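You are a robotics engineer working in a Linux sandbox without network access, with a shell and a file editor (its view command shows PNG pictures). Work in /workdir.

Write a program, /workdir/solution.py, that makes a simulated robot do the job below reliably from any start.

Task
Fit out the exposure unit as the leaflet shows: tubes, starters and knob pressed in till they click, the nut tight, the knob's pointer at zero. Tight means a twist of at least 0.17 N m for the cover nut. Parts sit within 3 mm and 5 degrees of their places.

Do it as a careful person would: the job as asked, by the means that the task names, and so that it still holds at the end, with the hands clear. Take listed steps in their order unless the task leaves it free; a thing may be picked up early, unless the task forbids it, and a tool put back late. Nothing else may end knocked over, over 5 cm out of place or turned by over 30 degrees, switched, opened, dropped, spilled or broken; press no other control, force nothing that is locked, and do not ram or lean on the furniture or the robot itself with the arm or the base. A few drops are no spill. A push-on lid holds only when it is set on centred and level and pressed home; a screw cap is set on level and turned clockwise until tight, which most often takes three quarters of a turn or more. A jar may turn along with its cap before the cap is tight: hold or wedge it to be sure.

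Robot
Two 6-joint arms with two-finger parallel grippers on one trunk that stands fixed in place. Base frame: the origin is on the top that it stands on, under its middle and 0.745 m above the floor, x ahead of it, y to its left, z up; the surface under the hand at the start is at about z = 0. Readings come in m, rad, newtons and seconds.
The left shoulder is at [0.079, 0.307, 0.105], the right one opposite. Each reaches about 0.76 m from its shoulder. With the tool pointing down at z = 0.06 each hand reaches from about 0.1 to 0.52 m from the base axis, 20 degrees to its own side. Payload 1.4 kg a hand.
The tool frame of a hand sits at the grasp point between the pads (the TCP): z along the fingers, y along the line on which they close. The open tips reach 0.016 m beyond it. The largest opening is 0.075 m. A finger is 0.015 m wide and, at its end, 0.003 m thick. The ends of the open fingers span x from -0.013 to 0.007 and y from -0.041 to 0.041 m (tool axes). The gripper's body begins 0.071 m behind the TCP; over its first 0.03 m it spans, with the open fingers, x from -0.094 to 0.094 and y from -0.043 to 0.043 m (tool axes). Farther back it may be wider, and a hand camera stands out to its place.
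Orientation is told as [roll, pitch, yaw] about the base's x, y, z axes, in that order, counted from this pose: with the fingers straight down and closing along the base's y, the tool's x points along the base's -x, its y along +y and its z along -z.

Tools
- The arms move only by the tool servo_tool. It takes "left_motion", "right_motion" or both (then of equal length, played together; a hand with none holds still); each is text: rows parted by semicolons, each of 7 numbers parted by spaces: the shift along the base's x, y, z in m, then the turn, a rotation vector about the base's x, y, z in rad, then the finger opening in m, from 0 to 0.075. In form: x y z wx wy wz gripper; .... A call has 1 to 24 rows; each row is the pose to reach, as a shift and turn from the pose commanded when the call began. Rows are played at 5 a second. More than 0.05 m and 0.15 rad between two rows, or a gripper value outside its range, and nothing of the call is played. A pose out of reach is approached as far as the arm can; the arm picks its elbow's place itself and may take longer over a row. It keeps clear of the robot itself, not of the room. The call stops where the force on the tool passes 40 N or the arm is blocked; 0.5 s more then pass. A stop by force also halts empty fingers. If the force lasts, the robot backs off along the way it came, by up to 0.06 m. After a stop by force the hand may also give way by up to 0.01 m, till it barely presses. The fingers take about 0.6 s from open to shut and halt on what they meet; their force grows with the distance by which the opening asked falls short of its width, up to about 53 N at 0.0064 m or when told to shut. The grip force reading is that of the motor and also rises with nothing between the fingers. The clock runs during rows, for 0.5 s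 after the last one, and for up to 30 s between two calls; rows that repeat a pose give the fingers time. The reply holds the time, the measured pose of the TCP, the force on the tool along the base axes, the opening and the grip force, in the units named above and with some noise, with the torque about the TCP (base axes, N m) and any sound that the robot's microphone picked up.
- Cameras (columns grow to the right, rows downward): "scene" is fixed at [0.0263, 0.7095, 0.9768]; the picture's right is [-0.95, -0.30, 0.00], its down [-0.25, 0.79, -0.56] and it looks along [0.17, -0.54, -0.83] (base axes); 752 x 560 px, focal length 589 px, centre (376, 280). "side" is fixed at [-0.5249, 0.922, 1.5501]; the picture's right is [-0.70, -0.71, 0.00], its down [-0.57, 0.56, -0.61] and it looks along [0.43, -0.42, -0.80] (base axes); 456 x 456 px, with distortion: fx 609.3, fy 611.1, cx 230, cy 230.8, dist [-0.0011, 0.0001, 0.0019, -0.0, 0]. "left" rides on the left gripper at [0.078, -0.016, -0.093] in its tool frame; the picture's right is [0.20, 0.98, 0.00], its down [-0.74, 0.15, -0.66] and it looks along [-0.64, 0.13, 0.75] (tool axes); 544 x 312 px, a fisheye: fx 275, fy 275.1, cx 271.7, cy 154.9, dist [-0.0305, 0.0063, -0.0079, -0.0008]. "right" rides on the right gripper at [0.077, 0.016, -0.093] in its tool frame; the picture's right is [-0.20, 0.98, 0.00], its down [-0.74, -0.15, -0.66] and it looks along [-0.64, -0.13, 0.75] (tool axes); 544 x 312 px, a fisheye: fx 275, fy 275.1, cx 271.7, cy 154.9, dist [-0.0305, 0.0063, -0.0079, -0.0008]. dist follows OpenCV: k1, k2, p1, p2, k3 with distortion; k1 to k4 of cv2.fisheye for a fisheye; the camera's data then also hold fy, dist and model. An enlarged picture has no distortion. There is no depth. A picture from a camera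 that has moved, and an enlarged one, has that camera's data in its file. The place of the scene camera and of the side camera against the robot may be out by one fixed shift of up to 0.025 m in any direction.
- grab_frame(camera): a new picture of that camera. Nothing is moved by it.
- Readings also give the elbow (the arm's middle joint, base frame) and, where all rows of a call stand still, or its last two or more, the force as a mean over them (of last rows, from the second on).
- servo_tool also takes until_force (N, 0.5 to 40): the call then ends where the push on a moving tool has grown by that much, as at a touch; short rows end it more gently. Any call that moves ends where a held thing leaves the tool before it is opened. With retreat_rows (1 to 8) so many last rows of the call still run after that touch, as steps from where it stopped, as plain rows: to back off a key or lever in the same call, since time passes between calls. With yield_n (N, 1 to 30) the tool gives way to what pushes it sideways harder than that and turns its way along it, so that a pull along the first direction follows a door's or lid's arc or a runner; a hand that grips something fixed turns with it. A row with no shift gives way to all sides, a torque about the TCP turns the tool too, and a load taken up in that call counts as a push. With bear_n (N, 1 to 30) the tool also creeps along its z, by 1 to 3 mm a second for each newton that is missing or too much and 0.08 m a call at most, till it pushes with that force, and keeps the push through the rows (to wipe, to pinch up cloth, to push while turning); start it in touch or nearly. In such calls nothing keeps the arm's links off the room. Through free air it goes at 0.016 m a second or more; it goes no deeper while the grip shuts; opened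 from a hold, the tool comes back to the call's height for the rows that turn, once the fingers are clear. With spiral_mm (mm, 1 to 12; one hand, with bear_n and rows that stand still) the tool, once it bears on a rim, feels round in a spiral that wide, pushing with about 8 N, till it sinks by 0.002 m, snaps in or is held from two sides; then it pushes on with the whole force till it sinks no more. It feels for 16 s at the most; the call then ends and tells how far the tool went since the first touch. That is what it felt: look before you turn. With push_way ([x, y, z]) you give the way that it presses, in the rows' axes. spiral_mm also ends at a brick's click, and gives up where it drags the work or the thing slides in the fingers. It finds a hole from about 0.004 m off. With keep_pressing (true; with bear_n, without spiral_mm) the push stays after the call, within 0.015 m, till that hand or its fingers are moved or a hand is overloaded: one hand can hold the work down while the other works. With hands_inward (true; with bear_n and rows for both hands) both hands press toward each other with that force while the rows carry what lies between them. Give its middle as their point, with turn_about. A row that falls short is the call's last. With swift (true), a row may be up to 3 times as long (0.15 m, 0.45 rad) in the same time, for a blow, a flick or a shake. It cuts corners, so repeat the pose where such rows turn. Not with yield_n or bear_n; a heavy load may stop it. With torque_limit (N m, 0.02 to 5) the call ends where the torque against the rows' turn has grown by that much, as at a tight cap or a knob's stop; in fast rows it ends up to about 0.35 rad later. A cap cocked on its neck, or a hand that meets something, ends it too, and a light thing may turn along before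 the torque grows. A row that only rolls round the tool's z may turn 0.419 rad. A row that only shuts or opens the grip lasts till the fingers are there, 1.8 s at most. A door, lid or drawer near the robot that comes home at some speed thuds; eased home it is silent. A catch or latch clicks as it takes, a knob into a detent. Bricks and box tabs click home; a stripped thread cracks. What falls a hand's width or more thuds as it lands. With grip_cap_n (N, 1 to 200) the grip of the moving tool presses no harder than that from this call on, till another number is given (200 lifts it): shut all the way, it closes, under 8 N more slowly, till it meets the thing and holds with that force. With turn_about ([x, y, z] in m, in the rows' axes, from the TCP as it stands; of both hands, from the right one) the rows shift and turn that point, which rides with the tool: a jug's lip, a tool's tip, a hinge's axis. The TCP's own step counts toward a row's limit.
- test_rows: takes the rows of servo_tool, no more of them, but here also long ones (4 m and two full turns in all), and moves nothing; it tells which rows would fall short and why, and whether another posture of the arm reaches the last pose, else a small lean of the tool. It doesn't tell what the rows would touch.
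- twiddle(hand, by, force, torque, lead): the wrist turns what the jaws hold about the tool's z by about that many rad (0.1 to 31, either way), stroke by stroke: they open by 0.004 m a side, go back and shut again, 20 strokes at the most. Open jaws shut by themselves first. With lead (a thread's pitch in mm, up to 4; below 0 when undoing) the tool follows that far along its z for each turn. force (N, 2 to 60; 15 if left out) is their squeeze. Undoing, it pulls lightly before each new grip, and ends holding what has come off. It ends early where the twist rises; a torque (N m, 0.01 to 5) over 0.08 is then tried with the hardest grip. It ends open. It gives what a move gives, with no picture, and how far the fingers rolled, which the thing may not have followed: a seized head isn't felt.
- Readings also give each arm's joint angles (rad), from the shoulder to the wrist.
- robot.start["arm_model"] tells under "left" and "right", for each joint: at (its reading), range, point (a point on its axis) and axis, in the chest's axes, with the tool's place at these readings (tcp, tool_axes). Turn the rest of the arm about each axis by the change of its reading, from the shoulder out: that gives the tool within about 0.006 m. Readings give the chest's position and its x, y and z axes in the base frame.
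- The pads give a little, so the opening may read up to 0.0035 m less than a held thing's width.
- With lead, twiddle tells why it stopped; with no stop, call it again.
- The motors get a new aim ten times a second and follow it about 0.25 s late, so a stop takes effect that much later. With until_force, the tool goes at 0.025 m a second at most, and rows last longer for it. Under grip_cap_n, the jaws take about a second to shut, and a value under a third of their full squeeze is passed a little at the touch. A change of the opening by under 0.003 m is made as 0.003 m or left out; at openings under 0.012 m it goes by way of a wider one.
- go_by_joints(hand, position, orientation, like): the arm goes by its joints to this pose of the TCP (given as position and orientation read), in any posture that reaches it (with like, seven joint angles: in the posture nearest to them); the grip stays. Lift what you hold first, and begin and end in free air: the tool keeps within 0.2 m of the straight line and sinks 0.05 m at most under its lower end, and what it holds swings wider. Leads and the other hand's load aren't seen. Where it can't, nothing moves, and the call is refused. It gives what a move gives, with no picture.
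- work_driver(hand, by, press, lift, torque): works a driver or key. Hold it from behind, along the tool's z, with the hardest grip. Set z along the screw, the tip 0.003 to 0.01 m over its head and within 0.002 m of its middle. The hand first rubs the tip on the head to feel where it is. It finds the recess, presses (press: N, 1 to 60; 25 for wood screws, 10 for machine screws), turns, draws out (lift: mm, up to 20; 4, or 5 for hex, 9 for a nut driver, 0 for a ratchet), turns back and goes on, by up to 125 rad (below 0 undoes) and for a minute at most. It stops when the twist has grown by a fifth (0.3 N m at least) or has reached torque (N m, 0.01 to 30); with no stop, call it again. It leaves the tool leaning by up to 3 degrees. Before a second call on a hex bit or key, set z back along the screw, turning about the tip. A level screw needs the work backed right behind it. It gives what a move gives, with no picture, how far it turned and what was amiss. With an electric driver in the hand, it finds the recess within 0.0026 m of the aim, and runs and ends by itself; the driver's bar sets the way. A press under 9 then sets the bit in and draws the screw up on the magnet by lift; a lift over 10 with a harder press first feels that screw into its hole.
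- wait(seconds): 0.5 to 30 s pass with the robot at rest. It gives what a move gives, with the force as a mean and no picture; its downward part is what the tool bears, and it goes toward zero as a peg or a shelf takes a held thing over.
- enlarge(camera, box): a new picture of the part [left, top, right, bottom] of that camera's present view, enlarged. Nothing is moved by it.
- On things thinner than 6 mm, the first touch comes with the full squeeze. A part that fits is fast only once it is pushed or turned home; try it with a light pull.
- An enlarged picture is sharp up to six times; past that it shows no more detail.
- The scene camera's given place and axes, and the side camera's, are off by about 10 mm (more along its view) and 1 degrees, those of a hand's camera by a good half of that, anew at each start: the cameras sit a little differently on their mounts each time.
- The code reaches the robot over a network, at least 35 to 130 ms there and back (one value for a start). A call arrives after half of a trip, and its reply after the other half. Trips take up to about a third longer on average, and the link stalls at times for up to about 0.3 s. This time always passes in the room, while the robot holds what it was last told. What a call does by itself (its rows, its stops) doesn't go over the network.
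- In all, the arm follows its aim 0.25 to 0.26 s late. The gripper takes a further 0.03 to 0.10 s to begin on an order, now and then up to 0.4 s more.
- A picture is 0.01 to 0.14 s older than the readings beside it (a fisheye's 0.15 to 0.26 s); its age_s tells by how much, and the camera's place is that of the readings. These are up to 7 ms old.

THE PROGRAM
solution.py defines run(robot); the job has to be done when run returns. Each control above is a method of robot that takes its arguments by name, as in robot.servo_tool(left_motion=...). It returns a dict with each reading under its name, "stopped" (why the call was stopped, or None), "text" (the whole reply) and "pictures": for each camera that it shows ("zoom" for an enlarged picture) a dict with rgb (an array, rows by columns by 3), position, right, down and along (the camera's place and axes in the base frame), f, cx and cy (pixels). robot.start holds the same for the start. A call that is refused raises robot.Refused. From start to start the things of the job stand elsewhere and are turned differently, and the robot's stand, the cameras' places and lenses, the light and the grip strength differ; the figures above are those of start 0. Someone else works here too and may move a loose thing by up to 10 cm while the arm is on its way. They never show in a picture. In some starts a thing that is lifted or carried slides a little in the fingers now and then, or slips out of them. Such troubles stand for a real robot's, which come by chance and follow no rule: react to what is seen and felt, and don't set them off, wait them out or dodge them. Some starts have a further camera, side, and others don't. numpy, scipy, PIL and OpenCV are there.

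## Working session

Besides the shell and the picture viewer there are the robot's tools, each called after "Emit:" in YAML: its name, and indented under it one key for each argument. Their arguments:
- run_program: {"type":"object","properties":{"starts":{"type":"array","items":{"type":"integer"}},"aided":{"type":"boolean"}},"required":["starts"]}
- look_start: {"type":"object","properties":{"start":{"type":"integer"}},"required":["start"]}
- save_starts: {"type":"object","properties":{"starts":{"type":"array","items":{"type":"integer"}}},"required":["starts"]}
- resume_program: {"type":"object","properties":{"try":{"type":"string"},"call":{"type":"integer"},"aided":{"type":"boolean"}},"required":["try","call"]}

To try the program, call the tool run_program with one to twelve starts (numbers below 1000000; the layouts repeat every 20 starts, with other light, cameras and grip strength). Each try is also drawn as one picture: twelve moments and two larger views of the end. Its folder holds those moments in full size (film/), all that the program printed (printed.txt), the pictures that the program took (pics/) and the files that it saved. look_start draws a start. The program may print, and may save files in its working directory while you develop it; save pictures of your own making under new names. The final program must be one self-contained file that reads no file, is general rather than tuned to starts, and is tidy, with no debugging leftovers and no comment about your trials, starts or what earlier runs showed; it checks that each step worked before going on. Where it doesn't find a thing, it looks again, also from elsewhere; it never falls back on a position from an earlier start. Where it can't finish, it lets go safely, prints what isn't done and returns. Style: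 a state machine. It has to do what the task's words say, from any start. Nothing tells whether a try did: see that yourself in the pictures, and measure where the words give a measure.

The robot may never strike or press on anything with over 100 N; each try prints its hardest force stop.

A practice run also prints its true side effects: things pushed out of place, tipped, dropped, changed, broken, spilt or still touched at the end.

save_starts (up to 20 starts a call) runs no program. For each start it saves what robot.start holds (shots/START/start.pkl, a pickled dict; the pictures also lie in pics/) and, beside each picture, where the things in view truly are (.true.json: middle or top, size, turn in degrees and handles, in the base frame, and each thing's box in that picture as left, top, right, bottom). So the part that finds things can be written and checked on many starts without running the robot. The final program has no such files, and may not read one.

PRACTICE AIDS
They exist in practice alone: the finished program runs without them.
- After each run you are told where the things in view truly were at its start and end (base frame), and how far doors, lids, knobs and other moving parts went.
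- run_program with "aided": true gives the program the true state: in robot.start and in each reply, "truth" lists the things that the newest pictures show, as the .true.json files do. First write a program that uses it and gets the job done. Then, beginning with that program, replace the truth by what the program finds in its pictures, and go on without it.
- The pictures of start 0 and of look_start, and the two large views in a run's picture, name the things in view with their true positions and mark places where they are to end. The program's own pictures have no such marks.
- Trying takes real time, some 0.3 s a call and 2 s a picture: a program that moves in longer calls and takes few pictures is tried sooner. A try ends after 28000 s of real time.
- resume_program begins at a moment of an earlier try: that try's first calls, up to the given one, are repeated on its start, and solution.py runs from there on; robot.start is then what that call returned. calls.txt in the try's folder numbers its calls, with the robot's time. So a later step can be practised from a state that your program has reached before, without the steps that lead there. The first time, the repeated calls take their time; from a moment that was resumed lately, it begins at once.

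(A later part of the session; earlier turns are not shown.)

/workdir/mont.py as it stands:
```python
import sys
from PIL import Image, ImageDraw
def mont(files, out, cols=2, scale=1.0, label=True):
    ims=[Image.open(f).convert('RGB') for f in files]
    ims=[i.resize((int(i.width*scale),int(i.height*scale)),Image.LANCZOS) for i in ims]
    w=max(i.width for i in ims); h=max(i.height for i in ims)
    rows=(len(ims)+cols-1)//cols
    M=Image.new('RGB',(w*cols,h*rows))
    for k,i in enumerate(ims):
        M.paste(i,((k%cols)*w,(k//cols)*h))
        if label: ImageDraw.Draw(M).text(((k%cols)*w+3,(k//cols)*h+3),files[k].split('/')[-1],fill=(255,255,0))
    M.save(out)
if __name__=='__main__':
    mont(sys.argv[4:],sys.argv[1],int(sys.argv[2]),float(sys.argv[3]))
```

```bash
cd /workdir; sed -n 73,236p runs/015_start58/log.txt | cut -c1-210
```

```text
[77] STATE fetch t 240 cpu 89 tube left cost 0.5 (-166.7 327.5 19.1) -> (-29.0 41.0 27.7) grip (8.9 0.0 -1.3) z [ 0.148   0.1392 -0.9791]
[80]   fit f0080_025_tube sup 0.92 n 145 moved (-0.7 1.0 2.0)(0.3 0.1 -0.4) pri (5.9 5.2 2.1) post (0.1 1.9 1.0)
[81]   fingers left (np.float64(0.027),) width 0.0269 0.1 moved (-0.1 -0.0 -0.4)(-0.1 -0.0 0.2)
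[82]   slide left (-0.5 -0.0 -29.5)(0.4 0.3 -0.6) left (1.3 -0.8 -1.4)(-0.1 -0.1 -0.5) F [-0.2  0.   1.6]
[83]   fit f0083_026_tube sup 0.93 n 110 moved (0.2 -0.3 0.5)(0.1 0.0 0.0) pri (3.3 3.0 1.4) post (0.1 1.9 0.8)
[84]   slide left (1.5 -1.2 -20.9)(-0.0 -0.0 -0.5) left (0.8 -0.1 0.8)(0.2 -0.3 0.1) F [-0.4 -0.3  1.9]
[84]   home left (0.9 -0.1 0.8)(0.2 -0.3 0.1) -> (0.9 -0.1 0.8)(0.2 -0.3 0.1) in 0
[85]   fingers left (0, 200) width 0.0144 54.2 moved (0.5 -0.5 -0.2)(0.0 0.1 -0.4)
[86]   slide left (0.0 0.0 40.0)(0.0 0.0 0.0) left (0.3 1.4 0.7)(0.2 -0.0 -0.1) F [-0.4 -0.9 -2.5]
[87]   fit f0087_027_tube sup 0.85 n 68 moved (0.0 0.0 0.1)(-0.3 0.0 0.1) pri (0.3 1.0 1.0) post (0.2 1.0 0.7)
[87]   MARKS tube (0.1 30.0 -0.2)(0.0 0.0 0.0)
[87]   HOLD (-138.6 315.2 30.9)(-0.4 0.0 -0.1) grip (-0.9 0.0 29.9)(-0.1 -0.1 0.0) truth-est (2.6 -33.2 -0.6) yaw -90.0 tilt 1
[87] STATE seat t 261 cpu 90
[92]   fit f0092_028_unit sup 0.80 n 292 moved (-0.7 0.2 -0.4)(0.0 0.1 -0.0) pri (1.4 1.6 0.8) post (0.2 0.3 0.4)
[93]   fit f0093_029_unit sup 0.71 n 358 moved (0.1 -0.1 0.1)(0.0 0.0 0.0) pri (0.2 0.3 0.4) post (0.1 0.1 0.3)
[93]   fit f0093_030_tube sup 0.85 n 68 moved (0.1 0.0 0.6)(-0.6 0.0 -0.0) pri (0.6 1.0 1.3) post (0.4 0.2 1.0)
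[93]   MARKS tube (0.0 5.0 -0.1)(0.0 0.0 0.0)
[93]   HOLD (0.6 4.5 40.9)(-0.8 -0.0 -0.2) grip (-1.1 -0.1 24.9)(-0.1 0.7 -0.0) truth-est (0.4 25.5 -0.6) yaw 90.0 tilt 9
[94]   slide left (-0.7 0.1 -20.0)(3.3 -0.0 0.2) left (-1.9 -7.1 -7.2)(-2.4 1.3 0.2) F [ 0.6 -0.5  4.4]
[95]   fit f0095_031_unit sup 0.71 n 417 moved (0.3 0.3 0.1)(0.0 -0.1 0.0) pri (0.8 0.8 0.5) post (0.2 0.1 0.3)
[95]   fit f0095_032_tube sup 0.92 n 63 moved (0.0 0.1 0.5)(-0.5 0.0 -0.1) pri (0.6 1.0 1.2) post (0.4 0.4 0.9)
[95]   HOLD (1.8 12.3 25.6)(4.9 0.0 -0.2) grip (-1.0 -0.1 24.8)(-0.0 0.6 -0.0) truth-est (0.2 25.7 1.7) yaw 90.0 tilt 12
[97]   GROPE (0.6 1.5 10.8)(1.2 0.0 -0.5) F [ 0.5 -4.5  7.9]
[99]   slide left (0.0 0.0 29.2)(0.0 0.0 0.0) left (2.3 -2.7 1.6)(-0.3 -0.2 -0.1) F [-0.2  0.9 -2. ]
[103]   fit f0103_033_unit sup 0.79 n 293 moved (-0.2 0.4 -0.4)(0.0 0.1 -0.0) pri (1.4 1.4 0.6) post (0.2 0.3 0.3)
[104]   fit f0104_034_unit sup 0.75 n 322 moved (0.1 -0.1 0.0)(0.0 0.0 0.0) pri (0.2 0.3 0.3) post (0.1 0.1 0.2)
[104]   fit f0104_035_tube sup 0.71 n 62 moved (-1.0 -0.1 -0.2)(2.0 0.2 -2.8) pri (0.6 1.0 1.2) post (0.4 0.4 0.9)
[104]   MARKS tube (0.8 -29.3 -6.2)(0.0 0.0 0.0)
[104]   HOLD (2.7 -36.1 27.7)(12.0 0.0 1.5) grip (-2.4 -0.0 61.0)(0.3 -11.2 -0.0) truth-est (-1.7 61.1 12.6) yaw 92.0 tilt 15
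[105]   slide left (-1.1 43.5 -18.2)(-9.6 0.0 -1.5) left (-3.5 -1.1 -9.4)(-1.2 2.0 0.2) F [ 0.4 -2.8  5.9]
[105] TROUBLE Trouble('something holds the left hand back')
[105] STATE recover t 300 cpu 93
[110]   fingers left (0.0264,) width 0.0265 0.0 moved (0.0 0.0 0.0)(0.0 0.0 0.0)
[111] STATE take_bearings t 311 cpu 93
[113]   fingers left (0.075,) width 0.0749 0.1 moved (0.1 -0.4 0.4)(-0.1 0.1 0.4)
[113]  LOOK (0.0 0.0 30.0) left
[114]   fit f0114_036_unit sup 0.74 n 776 moved (0.4 -0.3 0.0)(-0.1 -0.1 0.0) pri (1.3 1.1 0.6) post (0.3 0.2 0.3)
[114] STATE survey t 318 cpu 94
[115]  LOOK (-23.0 49.1 10.0) left
[118]  LOOK (-40.0 110.0 10.0) left
[119]   MARKS tube (-2.0 -15.9 0.0)(0.0 0.0 0.0)
[119]  NOTE tube (-16.8 79.6 39.2) up -0.00 sup 0.62 shown 0.95 truth-est (-3.2 1.4 2.8) yaw 92.0 tilt 15
[119] STATE choose t 335 cpu 101
[119] STATE fetch t 335 cpu 101 tube left cost 0.3 (-16.8 79.6 39.2) -> (-29.0 41.0 27.7) grip (8.7 0.0 -2.5) z [ 0.1436 -0.2756 -0.9505]
[121]   fit f0121_037_tube sup 0.93 n 169 moved (-3.7 -1.9 2.9)(14.7 -1.8 8.4) pri (4.2 4.1 4.1) post (0.1 2.8 1.1)
[121]   MARKS tube (-0.5 21.3 5.6)(0.0 0.0 0.0)
[122]   fingers left (np.float64(0.027),) width 0.0269 0.0 moved (0.2 1.3 -1.9)(-0.3 0.2 0.1)
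[123]   slide left (-4.8 16.9 -19.6)(15.4 -1.8 8.3) left (-2.6 1.0 -0.1)(0.1 0.4 -0.2) F [0.1 0.2 1.5]
[124]   fit f0124_038_tube sup 0.88 n 120 moved (-0.2 -0.9 0.2)(-0.7 -0.0 -0.1) pri (1.8 1.7 0.9) post (0.2 1.4 0.6)
[125]   slide left (-2.8 0.2 -19.9)(-0.5 0.5 -0.3) left (-0.0 2.2 -0.3)(0.3 0.0 -0.1) F [-0.1 -0.3  1.5]
[127]   home left (-0.0 2.2 -0.3)(0.3 0.0 -0.1) -> (-0.6 0.0 0.8)(-0.3 0.3 -0.2) in 2
[128]   fingers left (0, 200) width 0.0144 55.0 moved (-0.2 -0.6 -0.1)(0.0 -0.1 -0.0)
[129]   slide left (0.0 0.0 40.0)(0.0 0.0 0.0) left (1.4 -1.9 0.4)(-0.1 -0.2 0.0) F [-0.1  0.8 -2.6]
[130]   fit f0130_039_tube sup 0.76 n 84 moved (0.0 0.2 -0.7)(0.6 -0.0 -0.0) pri (0.3 1.0 1.0) post (0.3 1.0 0.6)
[130]   HOLD (6.8 58.7 59.0)(14.7 -0.0 1.4) grip (-0.1 -0.1 0.2)(0.1 0.2 -0.0) truth-est (0.2 -17.7 -6.7) yaw 92.0 tilt 15
[130] STATE seat t 356 cpu 103
[133]   fit f0133_040_unit sup 0.80 n 396 moved (-1.2 0.7 -0.1)(0.2 0.1 -0.2) pri (1.2 1.0 0.8) post (0.2 0.5 0.2)
[134]   fit f0134_041_unit sup 0.82 n 468 moved (0.1 -0.3 0.1)(-0.0 -0.0 0.0) pri (0.2 0.5 0.2) post (0.1 0.3 0.1)
[134]   fit f0134_042_tube sup 0.93 n 85 moved (-0.0 -0.0 -0.4)(1.2 -0.0 0.2) pri (0.3 1.0 1.0) post (0.3 1.0 0.5)
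[134]   HOLD (-0.2 -1.5 40.4)(0.3 0.0 0.1) grip (-0.5 -0.1 0.2)(-0.0 0.9 -0.0) truth-est (0.2 -17.5 -1.1) yaw 90.0 tilt 1
[135]   slide left (0.2 6.2 -20.8)(2.1 0.0 -0.1) left (-5.9 5.7 -3.4)(2.4 0.9 -0.2) F [-1.  -0.1  2.9]
[136]   fit f0136_043_unit sup 0.85 n 330 moved (0.6 0.7 0.1)(0.1 -0.1 0.2) pri (0.8 0.7 0.4) post (0.2 0.3 0.1)
[136]   fit f0136_044_tube sup 0.72 n 85 moved (0.3 0.1 0.7)(-2.0 0.1 -0.2) pri (0.3 1.0 1.0) post (0.3 1.0 0.6)
[136]   MARKS tube (-0.6 -29.8 3.7)(0.0 0.0 0.0)
[136]   HOLD (5.1 -44.5 27.3)(-7.1 -0.0 -1.2) grip (0.5 0.0 -43.0)(0.0 -6.3 0.0) truth-est (0.9 24.5 -4.0) yaw 89.0 tilt 7
[138]   GROPE (8.6 -35.7 14.9)(-8.1 0.0 -2.7) F [ 0.1 -8.4  2.3]
[140]   slide left (0.0 0.0 25.1)(0.0 0.0 0.0) left (1.5 -2.0 1.3)(-0.3 -0.2 -0.2) F [-0.2  0.6 -1.4]
[144]   fit f0144_045_unit sup 0.83 n 362 moved (-0.3 0.5 -0.2)(0.1 0.0 -0.1) pri (1.4 1.3 0.7) post (0.2 0.2 0.3)
[145]   fit f0145_046_unit sup 0.77 n 450 moved (0.1 -0.0 -0.0)(0.1 0.0 0.0) pri (0.2 0.2 0.3) post (0.1 0.1 0.2)
[145]   fit f0145_047_tube sup 0.65 n 100 moved (0.2 0.0 0.1)(-0.1 -0.0 0.2) pri (0.8 1.0 1.5) post (0.4 0.3 1.0)
[145]   MARKS tube (-0.1 21.0 -0.1)(0.0 0.0 0.0)
[145]   HOLD (-0.9 21.2 41.0)(-0.2 0.0 0.3) grip (0.6 0.0 -22.0)(-0.2 -6.4 0.0) truth-est (-0.1 4.8 -0.7) yaw 90.0 tilt 3
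[146]   slide left (1.1 -16.6 -20.4)(2.7 0.0 -0.3) left (-2.3 -7.3 -3.3)(-1.8 0.7 -0.3) F [0.2 0.7 3.9]
[147]   fit f0147_048_unit sup 0.77 n 297 moved (0.4 0.3 -0.3)(0.0 0.0 0.1) pri (0.7 0.7 0.5) post (0.1 0.1 0.2)
[147]   fit f0147_049_tube sup 0.88 n 77 moved (-0.1 0.3 -0.3)(2.2 -0.0 0.2) pri (0.5 1.0 1.2) post (0.4 0.4 0.7)
[147]   MARKS tube (0.2 -29.8 -3.4)(0.0 0.0 0.0)
[147]   HOLD (2.2 -17.1 18.6)(6.6 0.0 0.3) grip (0.0 -0.1 -51.8)(0.2 -4.1 -0.0) truth-est (-0.2 34.1 2.7) yaw 91.0 tilt 9
[149]   GROPE (10.5 -5.2 16.9)(-0.7 -0.0 -0.9) F [-1.4 -2.3 11.8]
[151]   slide left (0.0 0.0 23.1)(0.0 0.0 0.0) left (0.5 -0.6 -0.0)(0.1 0.0 -0.0) F [-0.2 -0.4 -2.1]
[151] TROUBLE Trouble('the tube does not go in')
[151] STATE recover t 402 cpu 108
[156]   fit f0156_050_tube sup 0.13 n 79 moved (-0.3 0.0 -1.0)(0.5 -0.1 -0.2) pri (1.0 1.0 1.7) post (0.6 0.5 1.2)
[157]   slide left (-0.1 13.7 -26.0)(-15.0 1.9 -2.5) left (-11.3 4.2 -17.6)(1.5 3.5 -0.1) F [-1.9  0.  13.4]
[160]   fingers left (0.0264,) width 0.0265 0.0 moved (-0.5 -0.0 -0.1)(0.1 0.2 0.0)
[161] STATE take_bearings t 423 cpu 110
[164]   fingers left (0.075,) width 0.0749 0.1 moved (-0.4 -0.0 0.2)(0.1 -0.1 -0.0)
[164]  LOOK (0.0 0.0 30.0) left
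[165]   fit f0165_051_unit sup 0.64 n 643 moved (0.3 -0.4 0.5)(-0.1 -0.1 0.0) pri (1.7 1.4 0.9) post (0.4 0.4 0.5)
[165] STATE survey t 432 cpu 110
[167]  LOOK (11.8 71.4 10.0) left
[168]   MARKS tube (-0.5 9.0 0.5)(0.0 0.0 0.0)
[168]  NOTE tube (40.3 77.2 32.5) up 0.06 sup 0.62 shown 0.94 truth-est (-7.3 5.8 9.5) yaw 102.0 tilt 29
[168] STATE choose t 439 cpu 113
[168] STATE fetch t 439 cpu 113 tube left cost 0.4 (40.3 77.2 32.5) -> (-29.0 41.0 27.7) grip (8.9 0.0 1.3) z [ 0.148  -0.1392 -0.9791]
[170]   fit f0170_052_tube sup 0.85 n 167 moved (-6.4 5.0 8.5)(12.0 0.1 8.7) pri (5.1 5.1 5.0) post (0.7 2.9 1.3)
[171]   fingers left (np.float64(0.027),) width 0.0273 0.0 moved (0.4 -0.6 0.4)(-0.1 -0.1 -0.0)
[172]   slide left (-7.4 5.8 -23.0)(12.5 0.4 8.7) left (1.0 -1.1 0.4)(-0.1 -0.3 -0.1) F [-2.3  2.4 -0.2]
[173]   fit f0173_053_tube sup 0.76 n 116 moved (-1.0 -0.1 -0.0)(-0.0 0.0 0.1) pri (1.9 1.8 0.9) post (0.4 1.3 0.7)
[174]   slide left (0.0 -1.1 -19.6)(-0.2 -0.3 0.0) left (0.3 0.4 -0.3)(-0.1 0.1 0.0) F [ 0.6 -0.4  1.3]
[174]   home left (0.3 0.4 -0.3)(-0.1 0.1 0.0) -> (0.3 0.4 -0.3)(-0.1 0.1 0.0) in 0
[175]   fingers left (0, 200) width 0.0144 54.9 moved (-0.2 0.1 -0.3)(0.0 0.1 0.1)
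[176]   slide left (0.0 0.0 40.0)(0.0 0.0 0.0) left (1.7 -1.2 0.9)(-0.3 -0.4 -0.2) F [-0.4  0.3 -0.8]
[177]   fit f0177_054_tube sup 0.92 n 81 moved (0.0 -0.2 0.7)(0.1 -0.0 0.1) pri (0.4 1.0 1.0) post (0.3 1.0 0.6)
[177]   HOLD (60.3 42.0 52.7)(15.8 0.0 11.9) grip (-0.3 -0.1 -0.2)(-0.1 0.0 -0.0) truth-est (-0.3 1.0 -0.4) yaw 102.0 tilt 28
[177] STATE seat t 456 cpu 114
[180]   fit f0180_055_unit sup 0.79 n 327 moved (-0.4 -0.5 0.1)(-0.0 -0.0 -0.3) pri (1.1 1.1 0.5) post (0.2 0.5 0.2)
[181]   fit f0181_056_unit sup 0.81 n 379 moved (-0.2 -0.2 -0.0)(-0.0 0.0 -0.0) pri (0.2 0.5 0.2) post (0.1 0.3 0.1)
[181]   fit f0181_057_tube sup 0.96 n 82 moved (0.1 0.0 0.5)(-0.2 0.0 0.1) pri (0.3 1.0 1.0) post (0.3 1.0 0.6)
[181]   HOLD (-1.3 -2.3 39.8)(-0.1 0.0 -0.3) grip (-0.1 -0.1 -0.2)(-0.2 0.3 -0.0) truth-est (0.3 1.3 -0.5) yaw 90.0 tilt 23
[182]   slide left (1.2 6.9 -20.3)(2.5 -0.0 0.3) left (1.4 0.0 0.3)(0.1 -0.1 -0.0) F [-0.6  1.1  0.6]
[183]   fit f0183_058_unit sup 0.81 n 175 moved (0.5 -0.2 0.3)(-0.0 -0.1 0.0) pri (0.5 0.6 0.3) post (0.1 0.3 0.1)
[183]   fit f0183_059_tube sup 0.93 n 77 moved (-0.0 -0.0 0.8)(-0.1 0.0 0.2) pri (0.3 1.0 1.0) post (0.3 1.0 0.6)
[183]   HOLD (-1.8 5.1 19.3)(2.5 -0.0 0.0) grip (-0.3 -0.1 -0.2)(-0.2 0.1 -0.0) truth-est (-0.2 0.9 0.0) yaw 90.0 tilt 23
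[185]   GROPE (-0.2 -1.1 0.7)(0.1 0.0 0.0) F [ 1.9 -2.6  2.9]
[185] STATE press t 472 cpu 116
[186]   TEXT servo_tool {} None ['heard: snap']
[186]   PUSH 12 (1.2 -1.5 1.8)(-0.5 -0.0 -0.1) F [ 1.6 -1.7 13.6]
[187]   PUSH 18 (1.3 -1.8 1.7)(-0.6 -0.0 -0.1) F [ 0.1 -1.  18.3]
[188]   PUSH 0 (-0.1 -0.5 0.6)(-0.6 -0.0 -0.1) F [-1.2 -0.6  1.8]
[188] STATE release t 477 cpu 116
[190]   fingers left (0.0264,) width 0.0265 0.0 moved (0.2 0.5 0.0)(0.0 -0.0 0.1)
[191] STATE check t 482 cpu 116
[192]   fit f0192_060_unit sup 0.76 n 284 moved (0.7 -0.2 0.6)(-0.0 -0.2 -0.1) pri (1.3 1.3 0.6) post (0.2 0.6 0.2)
[193]   fit f0193_061_tube sup 0.93 n 120 moved (-0.3 0.4 1.3)(0.4 0.0 -0.0) pri (3.0 3.1 3.0) post (0.3 2.6 0.9)
[193]  RESULT tube truth-est (-0.0 -0.0 0.3) yaw 90.0 tilt 23
[193] STATE choose t 482 cpu 117
[193] STATE fetch t 482 cpu 119 tube left cost 0.8 (-93.9 327.4 19.2) -> (67.0 41.0 27.7) grip (8.9 0.0 49.3) z [ 0.148  -0.1392 -0.9791]
[197]   fingers left (0.075,) width 0.0749 0.1 moved (-0.0 -0.1 -0.1)(-0.3 -0.1 0.0)
[198]   fit f0198_062_tube sup 0.90 n 189 moved (0.3 0.0 -0.1)(0.3 -0.0 0.2) pri (4.5 4.3 1.3) post (0.1 0.3 0.7)
[198]   MARKS tube (-0.0 30.0 0.2)(0.0 0.0 0.0)
[199]   fingers left (np.float64(0.027),) width 0.0269 0.1 moved (0.5 -0.8 -0.1)(-0.3 -0.1 -0.0)
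[200]   slide left (-0.4 29.7 -30.0)(0.8 0.2 -0.1) left (-0.9 0.3 0.3)(0.2 0.2 -0.3) F [ 0.7 -1.4  1.8]
[201]   fit f0201_063_tube sup 0.77 n 166 moved (-0.0 -0.4 0.2)(-0.3 -0.0 -0.1) pri (2.4 2.1 1.1) post (0.1 0.4 0.7)
[201]   MARKS tube (0.0 30.0 -0.0)(0.0 0.0 0.0)
[202]   slide left (-1.0 29.9 -19.3)(-0.1 0.2 -0.4) left (-0.2 0.8 -0.1)(-0.2 -0.1 -0.1) F [ 0.3 -2.6 -1.1]
[202]   home left (-0.2 0.7 -0.1)(-0.2 -0.1 -0.1) -> (-0.2 0.7 -0.1)(-0.2 -0.1 -0.1) in 0
[203]   fingers left (0, 200) width 0.0144 54.6 moved (0.3 0.3 -0.2)(0.0 -0.0 -0.0)
[204]   slide left (0.0 0.0 40.0)(0.0 0.0 0.0) left (1.2 1.8 -0.5)(0.3 -0.2 0.1) F [-1.5 -0.7 -1.5]
[205]   fit f0205_064_tube sup 0.71 n 89 moved (-0.1 0.0 0.0)(-0.3 -0.0 0.0) pri (0.9 1.0 1.6) post (0.2 0.3 1.1)
[205]   MARKS tube (0.0 8.0 -0.1)(0.0 0.0 0.0)
[205]   HOLD (-161.4 352.6 31.8)(-0.5 0.0 -0.1) grip (0.2 -0.1 8.8)(-0.1 -0.5 -0.0) truth-est (0.4 -70.6 -0.5) yaw -90.0 tilt 2
[205] STATE seat t 509 cpu 121
[210]   fit f0210_065_unit sup 0.78 n 397 moved (0.0 1.0 -0.7)(0.1 0.0 -0.1) pri (1.1 1.0 0.6) post (0.2 0.3 0.3)
[211]   fit f0211_066_unit sup 0.74 n 436 moved (0.1 0.0 0.1)(-0.0 -0.0 0.0) pri (0.2 0.3 0.3) post (0.1 0.1 0.2)
[211]   fit f0211_067_tube sup 0.71 n 81 moved (0.3 -0.7 0.5)(-0.1 0.0 0.2) pri (1.1 1.0 1.8) post (0.6 0.4 1.2)
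[211]   HOLD (-0.4 -1.4 39.7)(-0.2 -0.0 -0.1) grip (-0.2 -0.3 9.4)(-0.2 -0.1 -0.0) truth-est (0.4 68.4 -0.4) yaw 90.0 tilt 19
[212]   slide left (0.3 6.0 -17.5)(2.6 -0.0 0.1) left (-6.6 -1.3 -10.1)(-1.0 2.4 0.0) F [-0.1 -0.9  5.5]
[212] TROUBLE Trouble('something holds the left hand back')
[212] STATE recover t 528 cpu 123
[217]   fingers left (0.0264,) width 0.0265 0.0 moved (-1.0 0.1 -0.3)(-0.1 0.2 0.0)
[218] STATE take_bearings t 540 cpu 123
[222]   fingers right (0.075,) width 0.0749 0.0 moved (-0.6 0.7 0.5)(0.2 0.2 -0.1)
[222]  LOOK (0.0 0.0 30.0) right
[223]   fit f0223_068_unit sup 0.71 n 709 moved (-1.4 0.8 0.1)(0.1 0.0 0.2) pri (2.4 2.3 1.0) post (0.3 0.3 0.5)
[223] STATE survey t 552 cpu 124
[227]   fingers left (0.075,) width 0.0749 0.0 moved (1.5 -1.0 0.3)(-0.2 -0.5 -0.1)
[227]  LOOK (79.2 49.8 10.0) left
[229]  LOOK (150.0 110.0 10.0) left
[230]  NOTE tube (80.5 87.1 45.1) up 0.03 sup 0.64 shown 0.91 truth-est (-1.5 3.9 -2.1) yaw 91.0 tilt 27
[230] STATE choose t 570 cpu 130
[230] TROUBLE Trouble('no way was found to grip the tube')
[230] STATE recover t 570 cpu 131
[230] STATE take_bearings t 570 cpu 131
[231]  LOOK (0.0 0.0 30.0) left
```

```bash
cd /workdir; sed -n 78,100p src/b_vision.py; grep -c "MARKS tube" runs/015*/log.txt; ls runs/015_start58/pics | head -8; ls runs/015_start58/pics | wc -l; python3 mont.py /tmp/m.png 4 0.7 runs/015_start58/f0080_025_tube.jpg runs/015_start58/f0087_027_tube.jpg runs/015_start58/f0093_030_tube.jpg runs/015_start58/f0104_035_tube.jpg runs/015_start58/f0136_044_tube.jpg runs/015_start58/f0198_062_tube.jpg runs/015_start58/f0201_063_tube.jpg runs/015_start58/f0205_064_tube.jpg
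```

```text
    def painted(self):
        """For each paint, which pixels could have it."""
        r, g, b = np.log(cv2.GaussianBlur(self.rgb, (0, 0), 0.7) + 8.0).transpose(2, 0, 1)
        red, blue, light = r - g, b - g, np.exp(g - np.percentile(g, 85))
        grey = (np.abs(red + 0.02) < 0.08) & (np.abs(blue - 0.025) < 0.11)
        soft = cv2.GaussianBlur(self.rgb.astype(np.float32), (0, 0), 0.9)
        lead = soft[..., 1:2] - soft + 128
        greener = np.minimum(lead - cv2.medianBlur(np.clip(lead, 0, 255).astype(np.uint8), 25), lead - 126)[..., ::2].min(2) > 5
        return {BLUE: (red < -0.08) & (blue > 0.1), WHITE: (red > -0.2) & (red < 0.4) & (np.abs(blue) < 0.17),
                BLACK: grey & (light < 0.75), STEEL: grey | (light > 1.3), GREEN: (red < -0.25) & (blue < -0.08) | greener,
                RED: red > 0.5, VIOLET: (blue > 0.12) & (red > -0.06), BRASS: (blue < -0.3 - red) & (red > -0.05) & (red < 0.45)}

    def pixel_size(self, p):
        return norm(p - self.T[:3, 3], axis=-1) / self.f[0]

    def slope(self, blur):
        """Colour gradients (rows, columns, direction, channel), scaled to read as the height of a step."""
        if blur not in self.slopes:
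            soft = cv2.GaussianBlur(self.channels, (0, 0), blur)
            both = [cv2.Sobel(soft, cv2.CV_32F, dx, 1 - dx, ksize=1) for dx in (1, 0)]
            self.slopes = {blur: np.stack(both, 2) * (1.25 * blur)}
        return self.slopes[blur]

runs/015_start45/log.txt:23
runs/015_start48/log.txt:0
runs/015_start49/log.txt:5
runs/015_start50/log.txt:27
runs/015_start51/log.txt:16
runs/015_start53/log.txt:2
runs/015_start54/log.txt:19
runs/015_start56/log.txt:3
runs/015_start57/log.txt:12
runs/015_start58/log.txt:27
000_left.json
000_left.png
000_right.json
000_right.png
000_scene.json
000_scene.png
000_side.json
000_side.png
246
```

View /tmp/m.png

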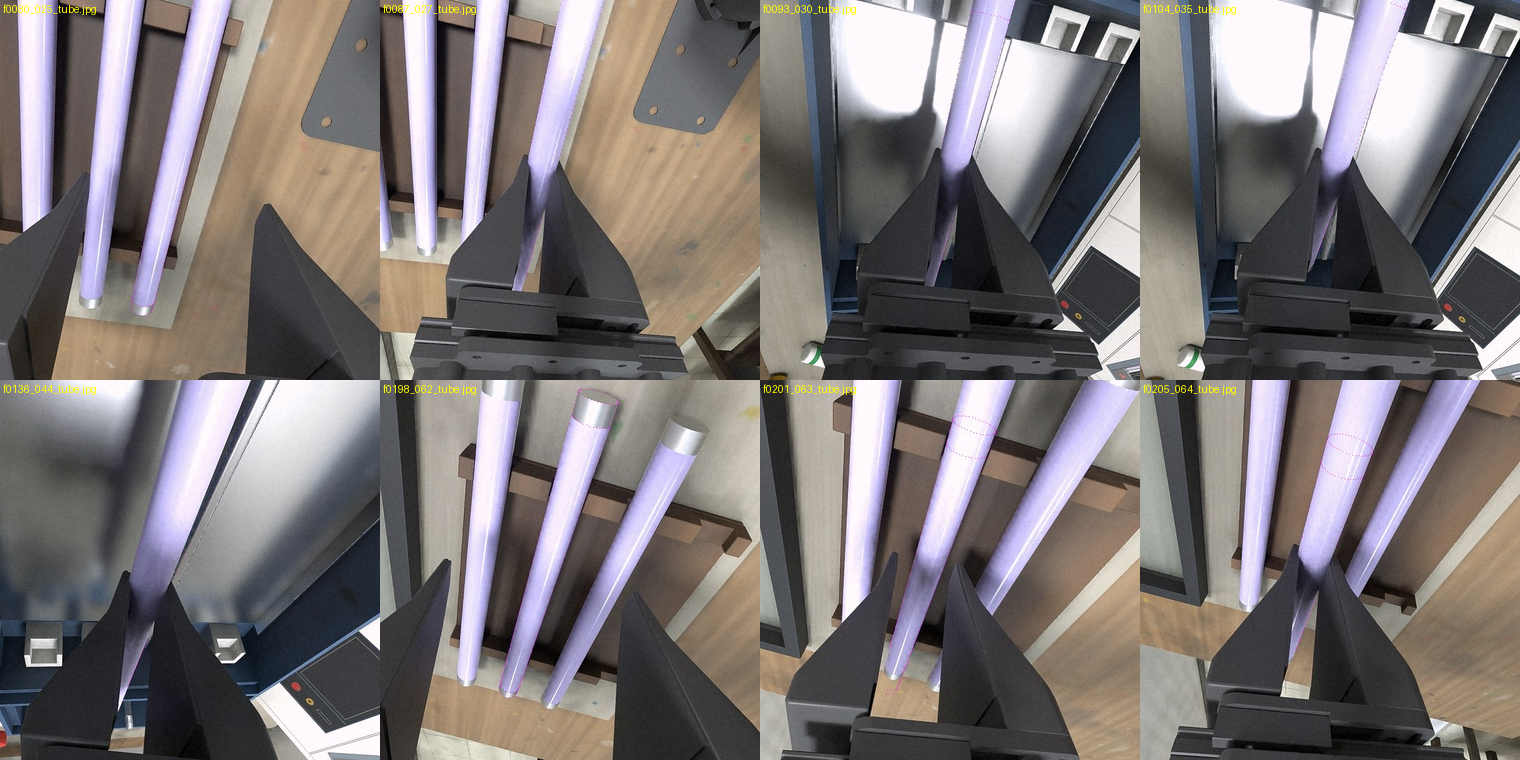

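```bash
cd /workdir; wc -l src/*; cat build.sh; pkill -f mem.log; ls runs | tail -20
```

```text
   102 src/a_base.py
   356 src/b_vision.py
   175 src/c_models.py
    77 src/d_linkage.py
    43 src/dev.py
   155 src/devtail.py
   278 src/e_arm.py
   165 src/f_plan.py
   137 src/f_search.py
   416 src/g_skills.py
   217 src/h_job.py
    36 src/kin.py
  2157 total
#!/bin/sh
cd /workdir; : > solution.py
for f in src/[a-z]_*.py; do cat $f >> solution.py; printf '\n\n' >> solution.py; done
[ -n "$1" ] && cat src/devtail.py "$@" >> solution.py
python3 -c "compile(open('/workdir/solution.py').read(),'s','exec')" && wc -l solution.py
013_start6
013_start7
014_start28
014_start29
014_start30
014_start31
014_start35
014_start36
014_start37
014_start38
015_start45
015_start48
015_start49
015_start50
015_start51
015_start53
015_start54
015_start56
015_start57
015_start58
```

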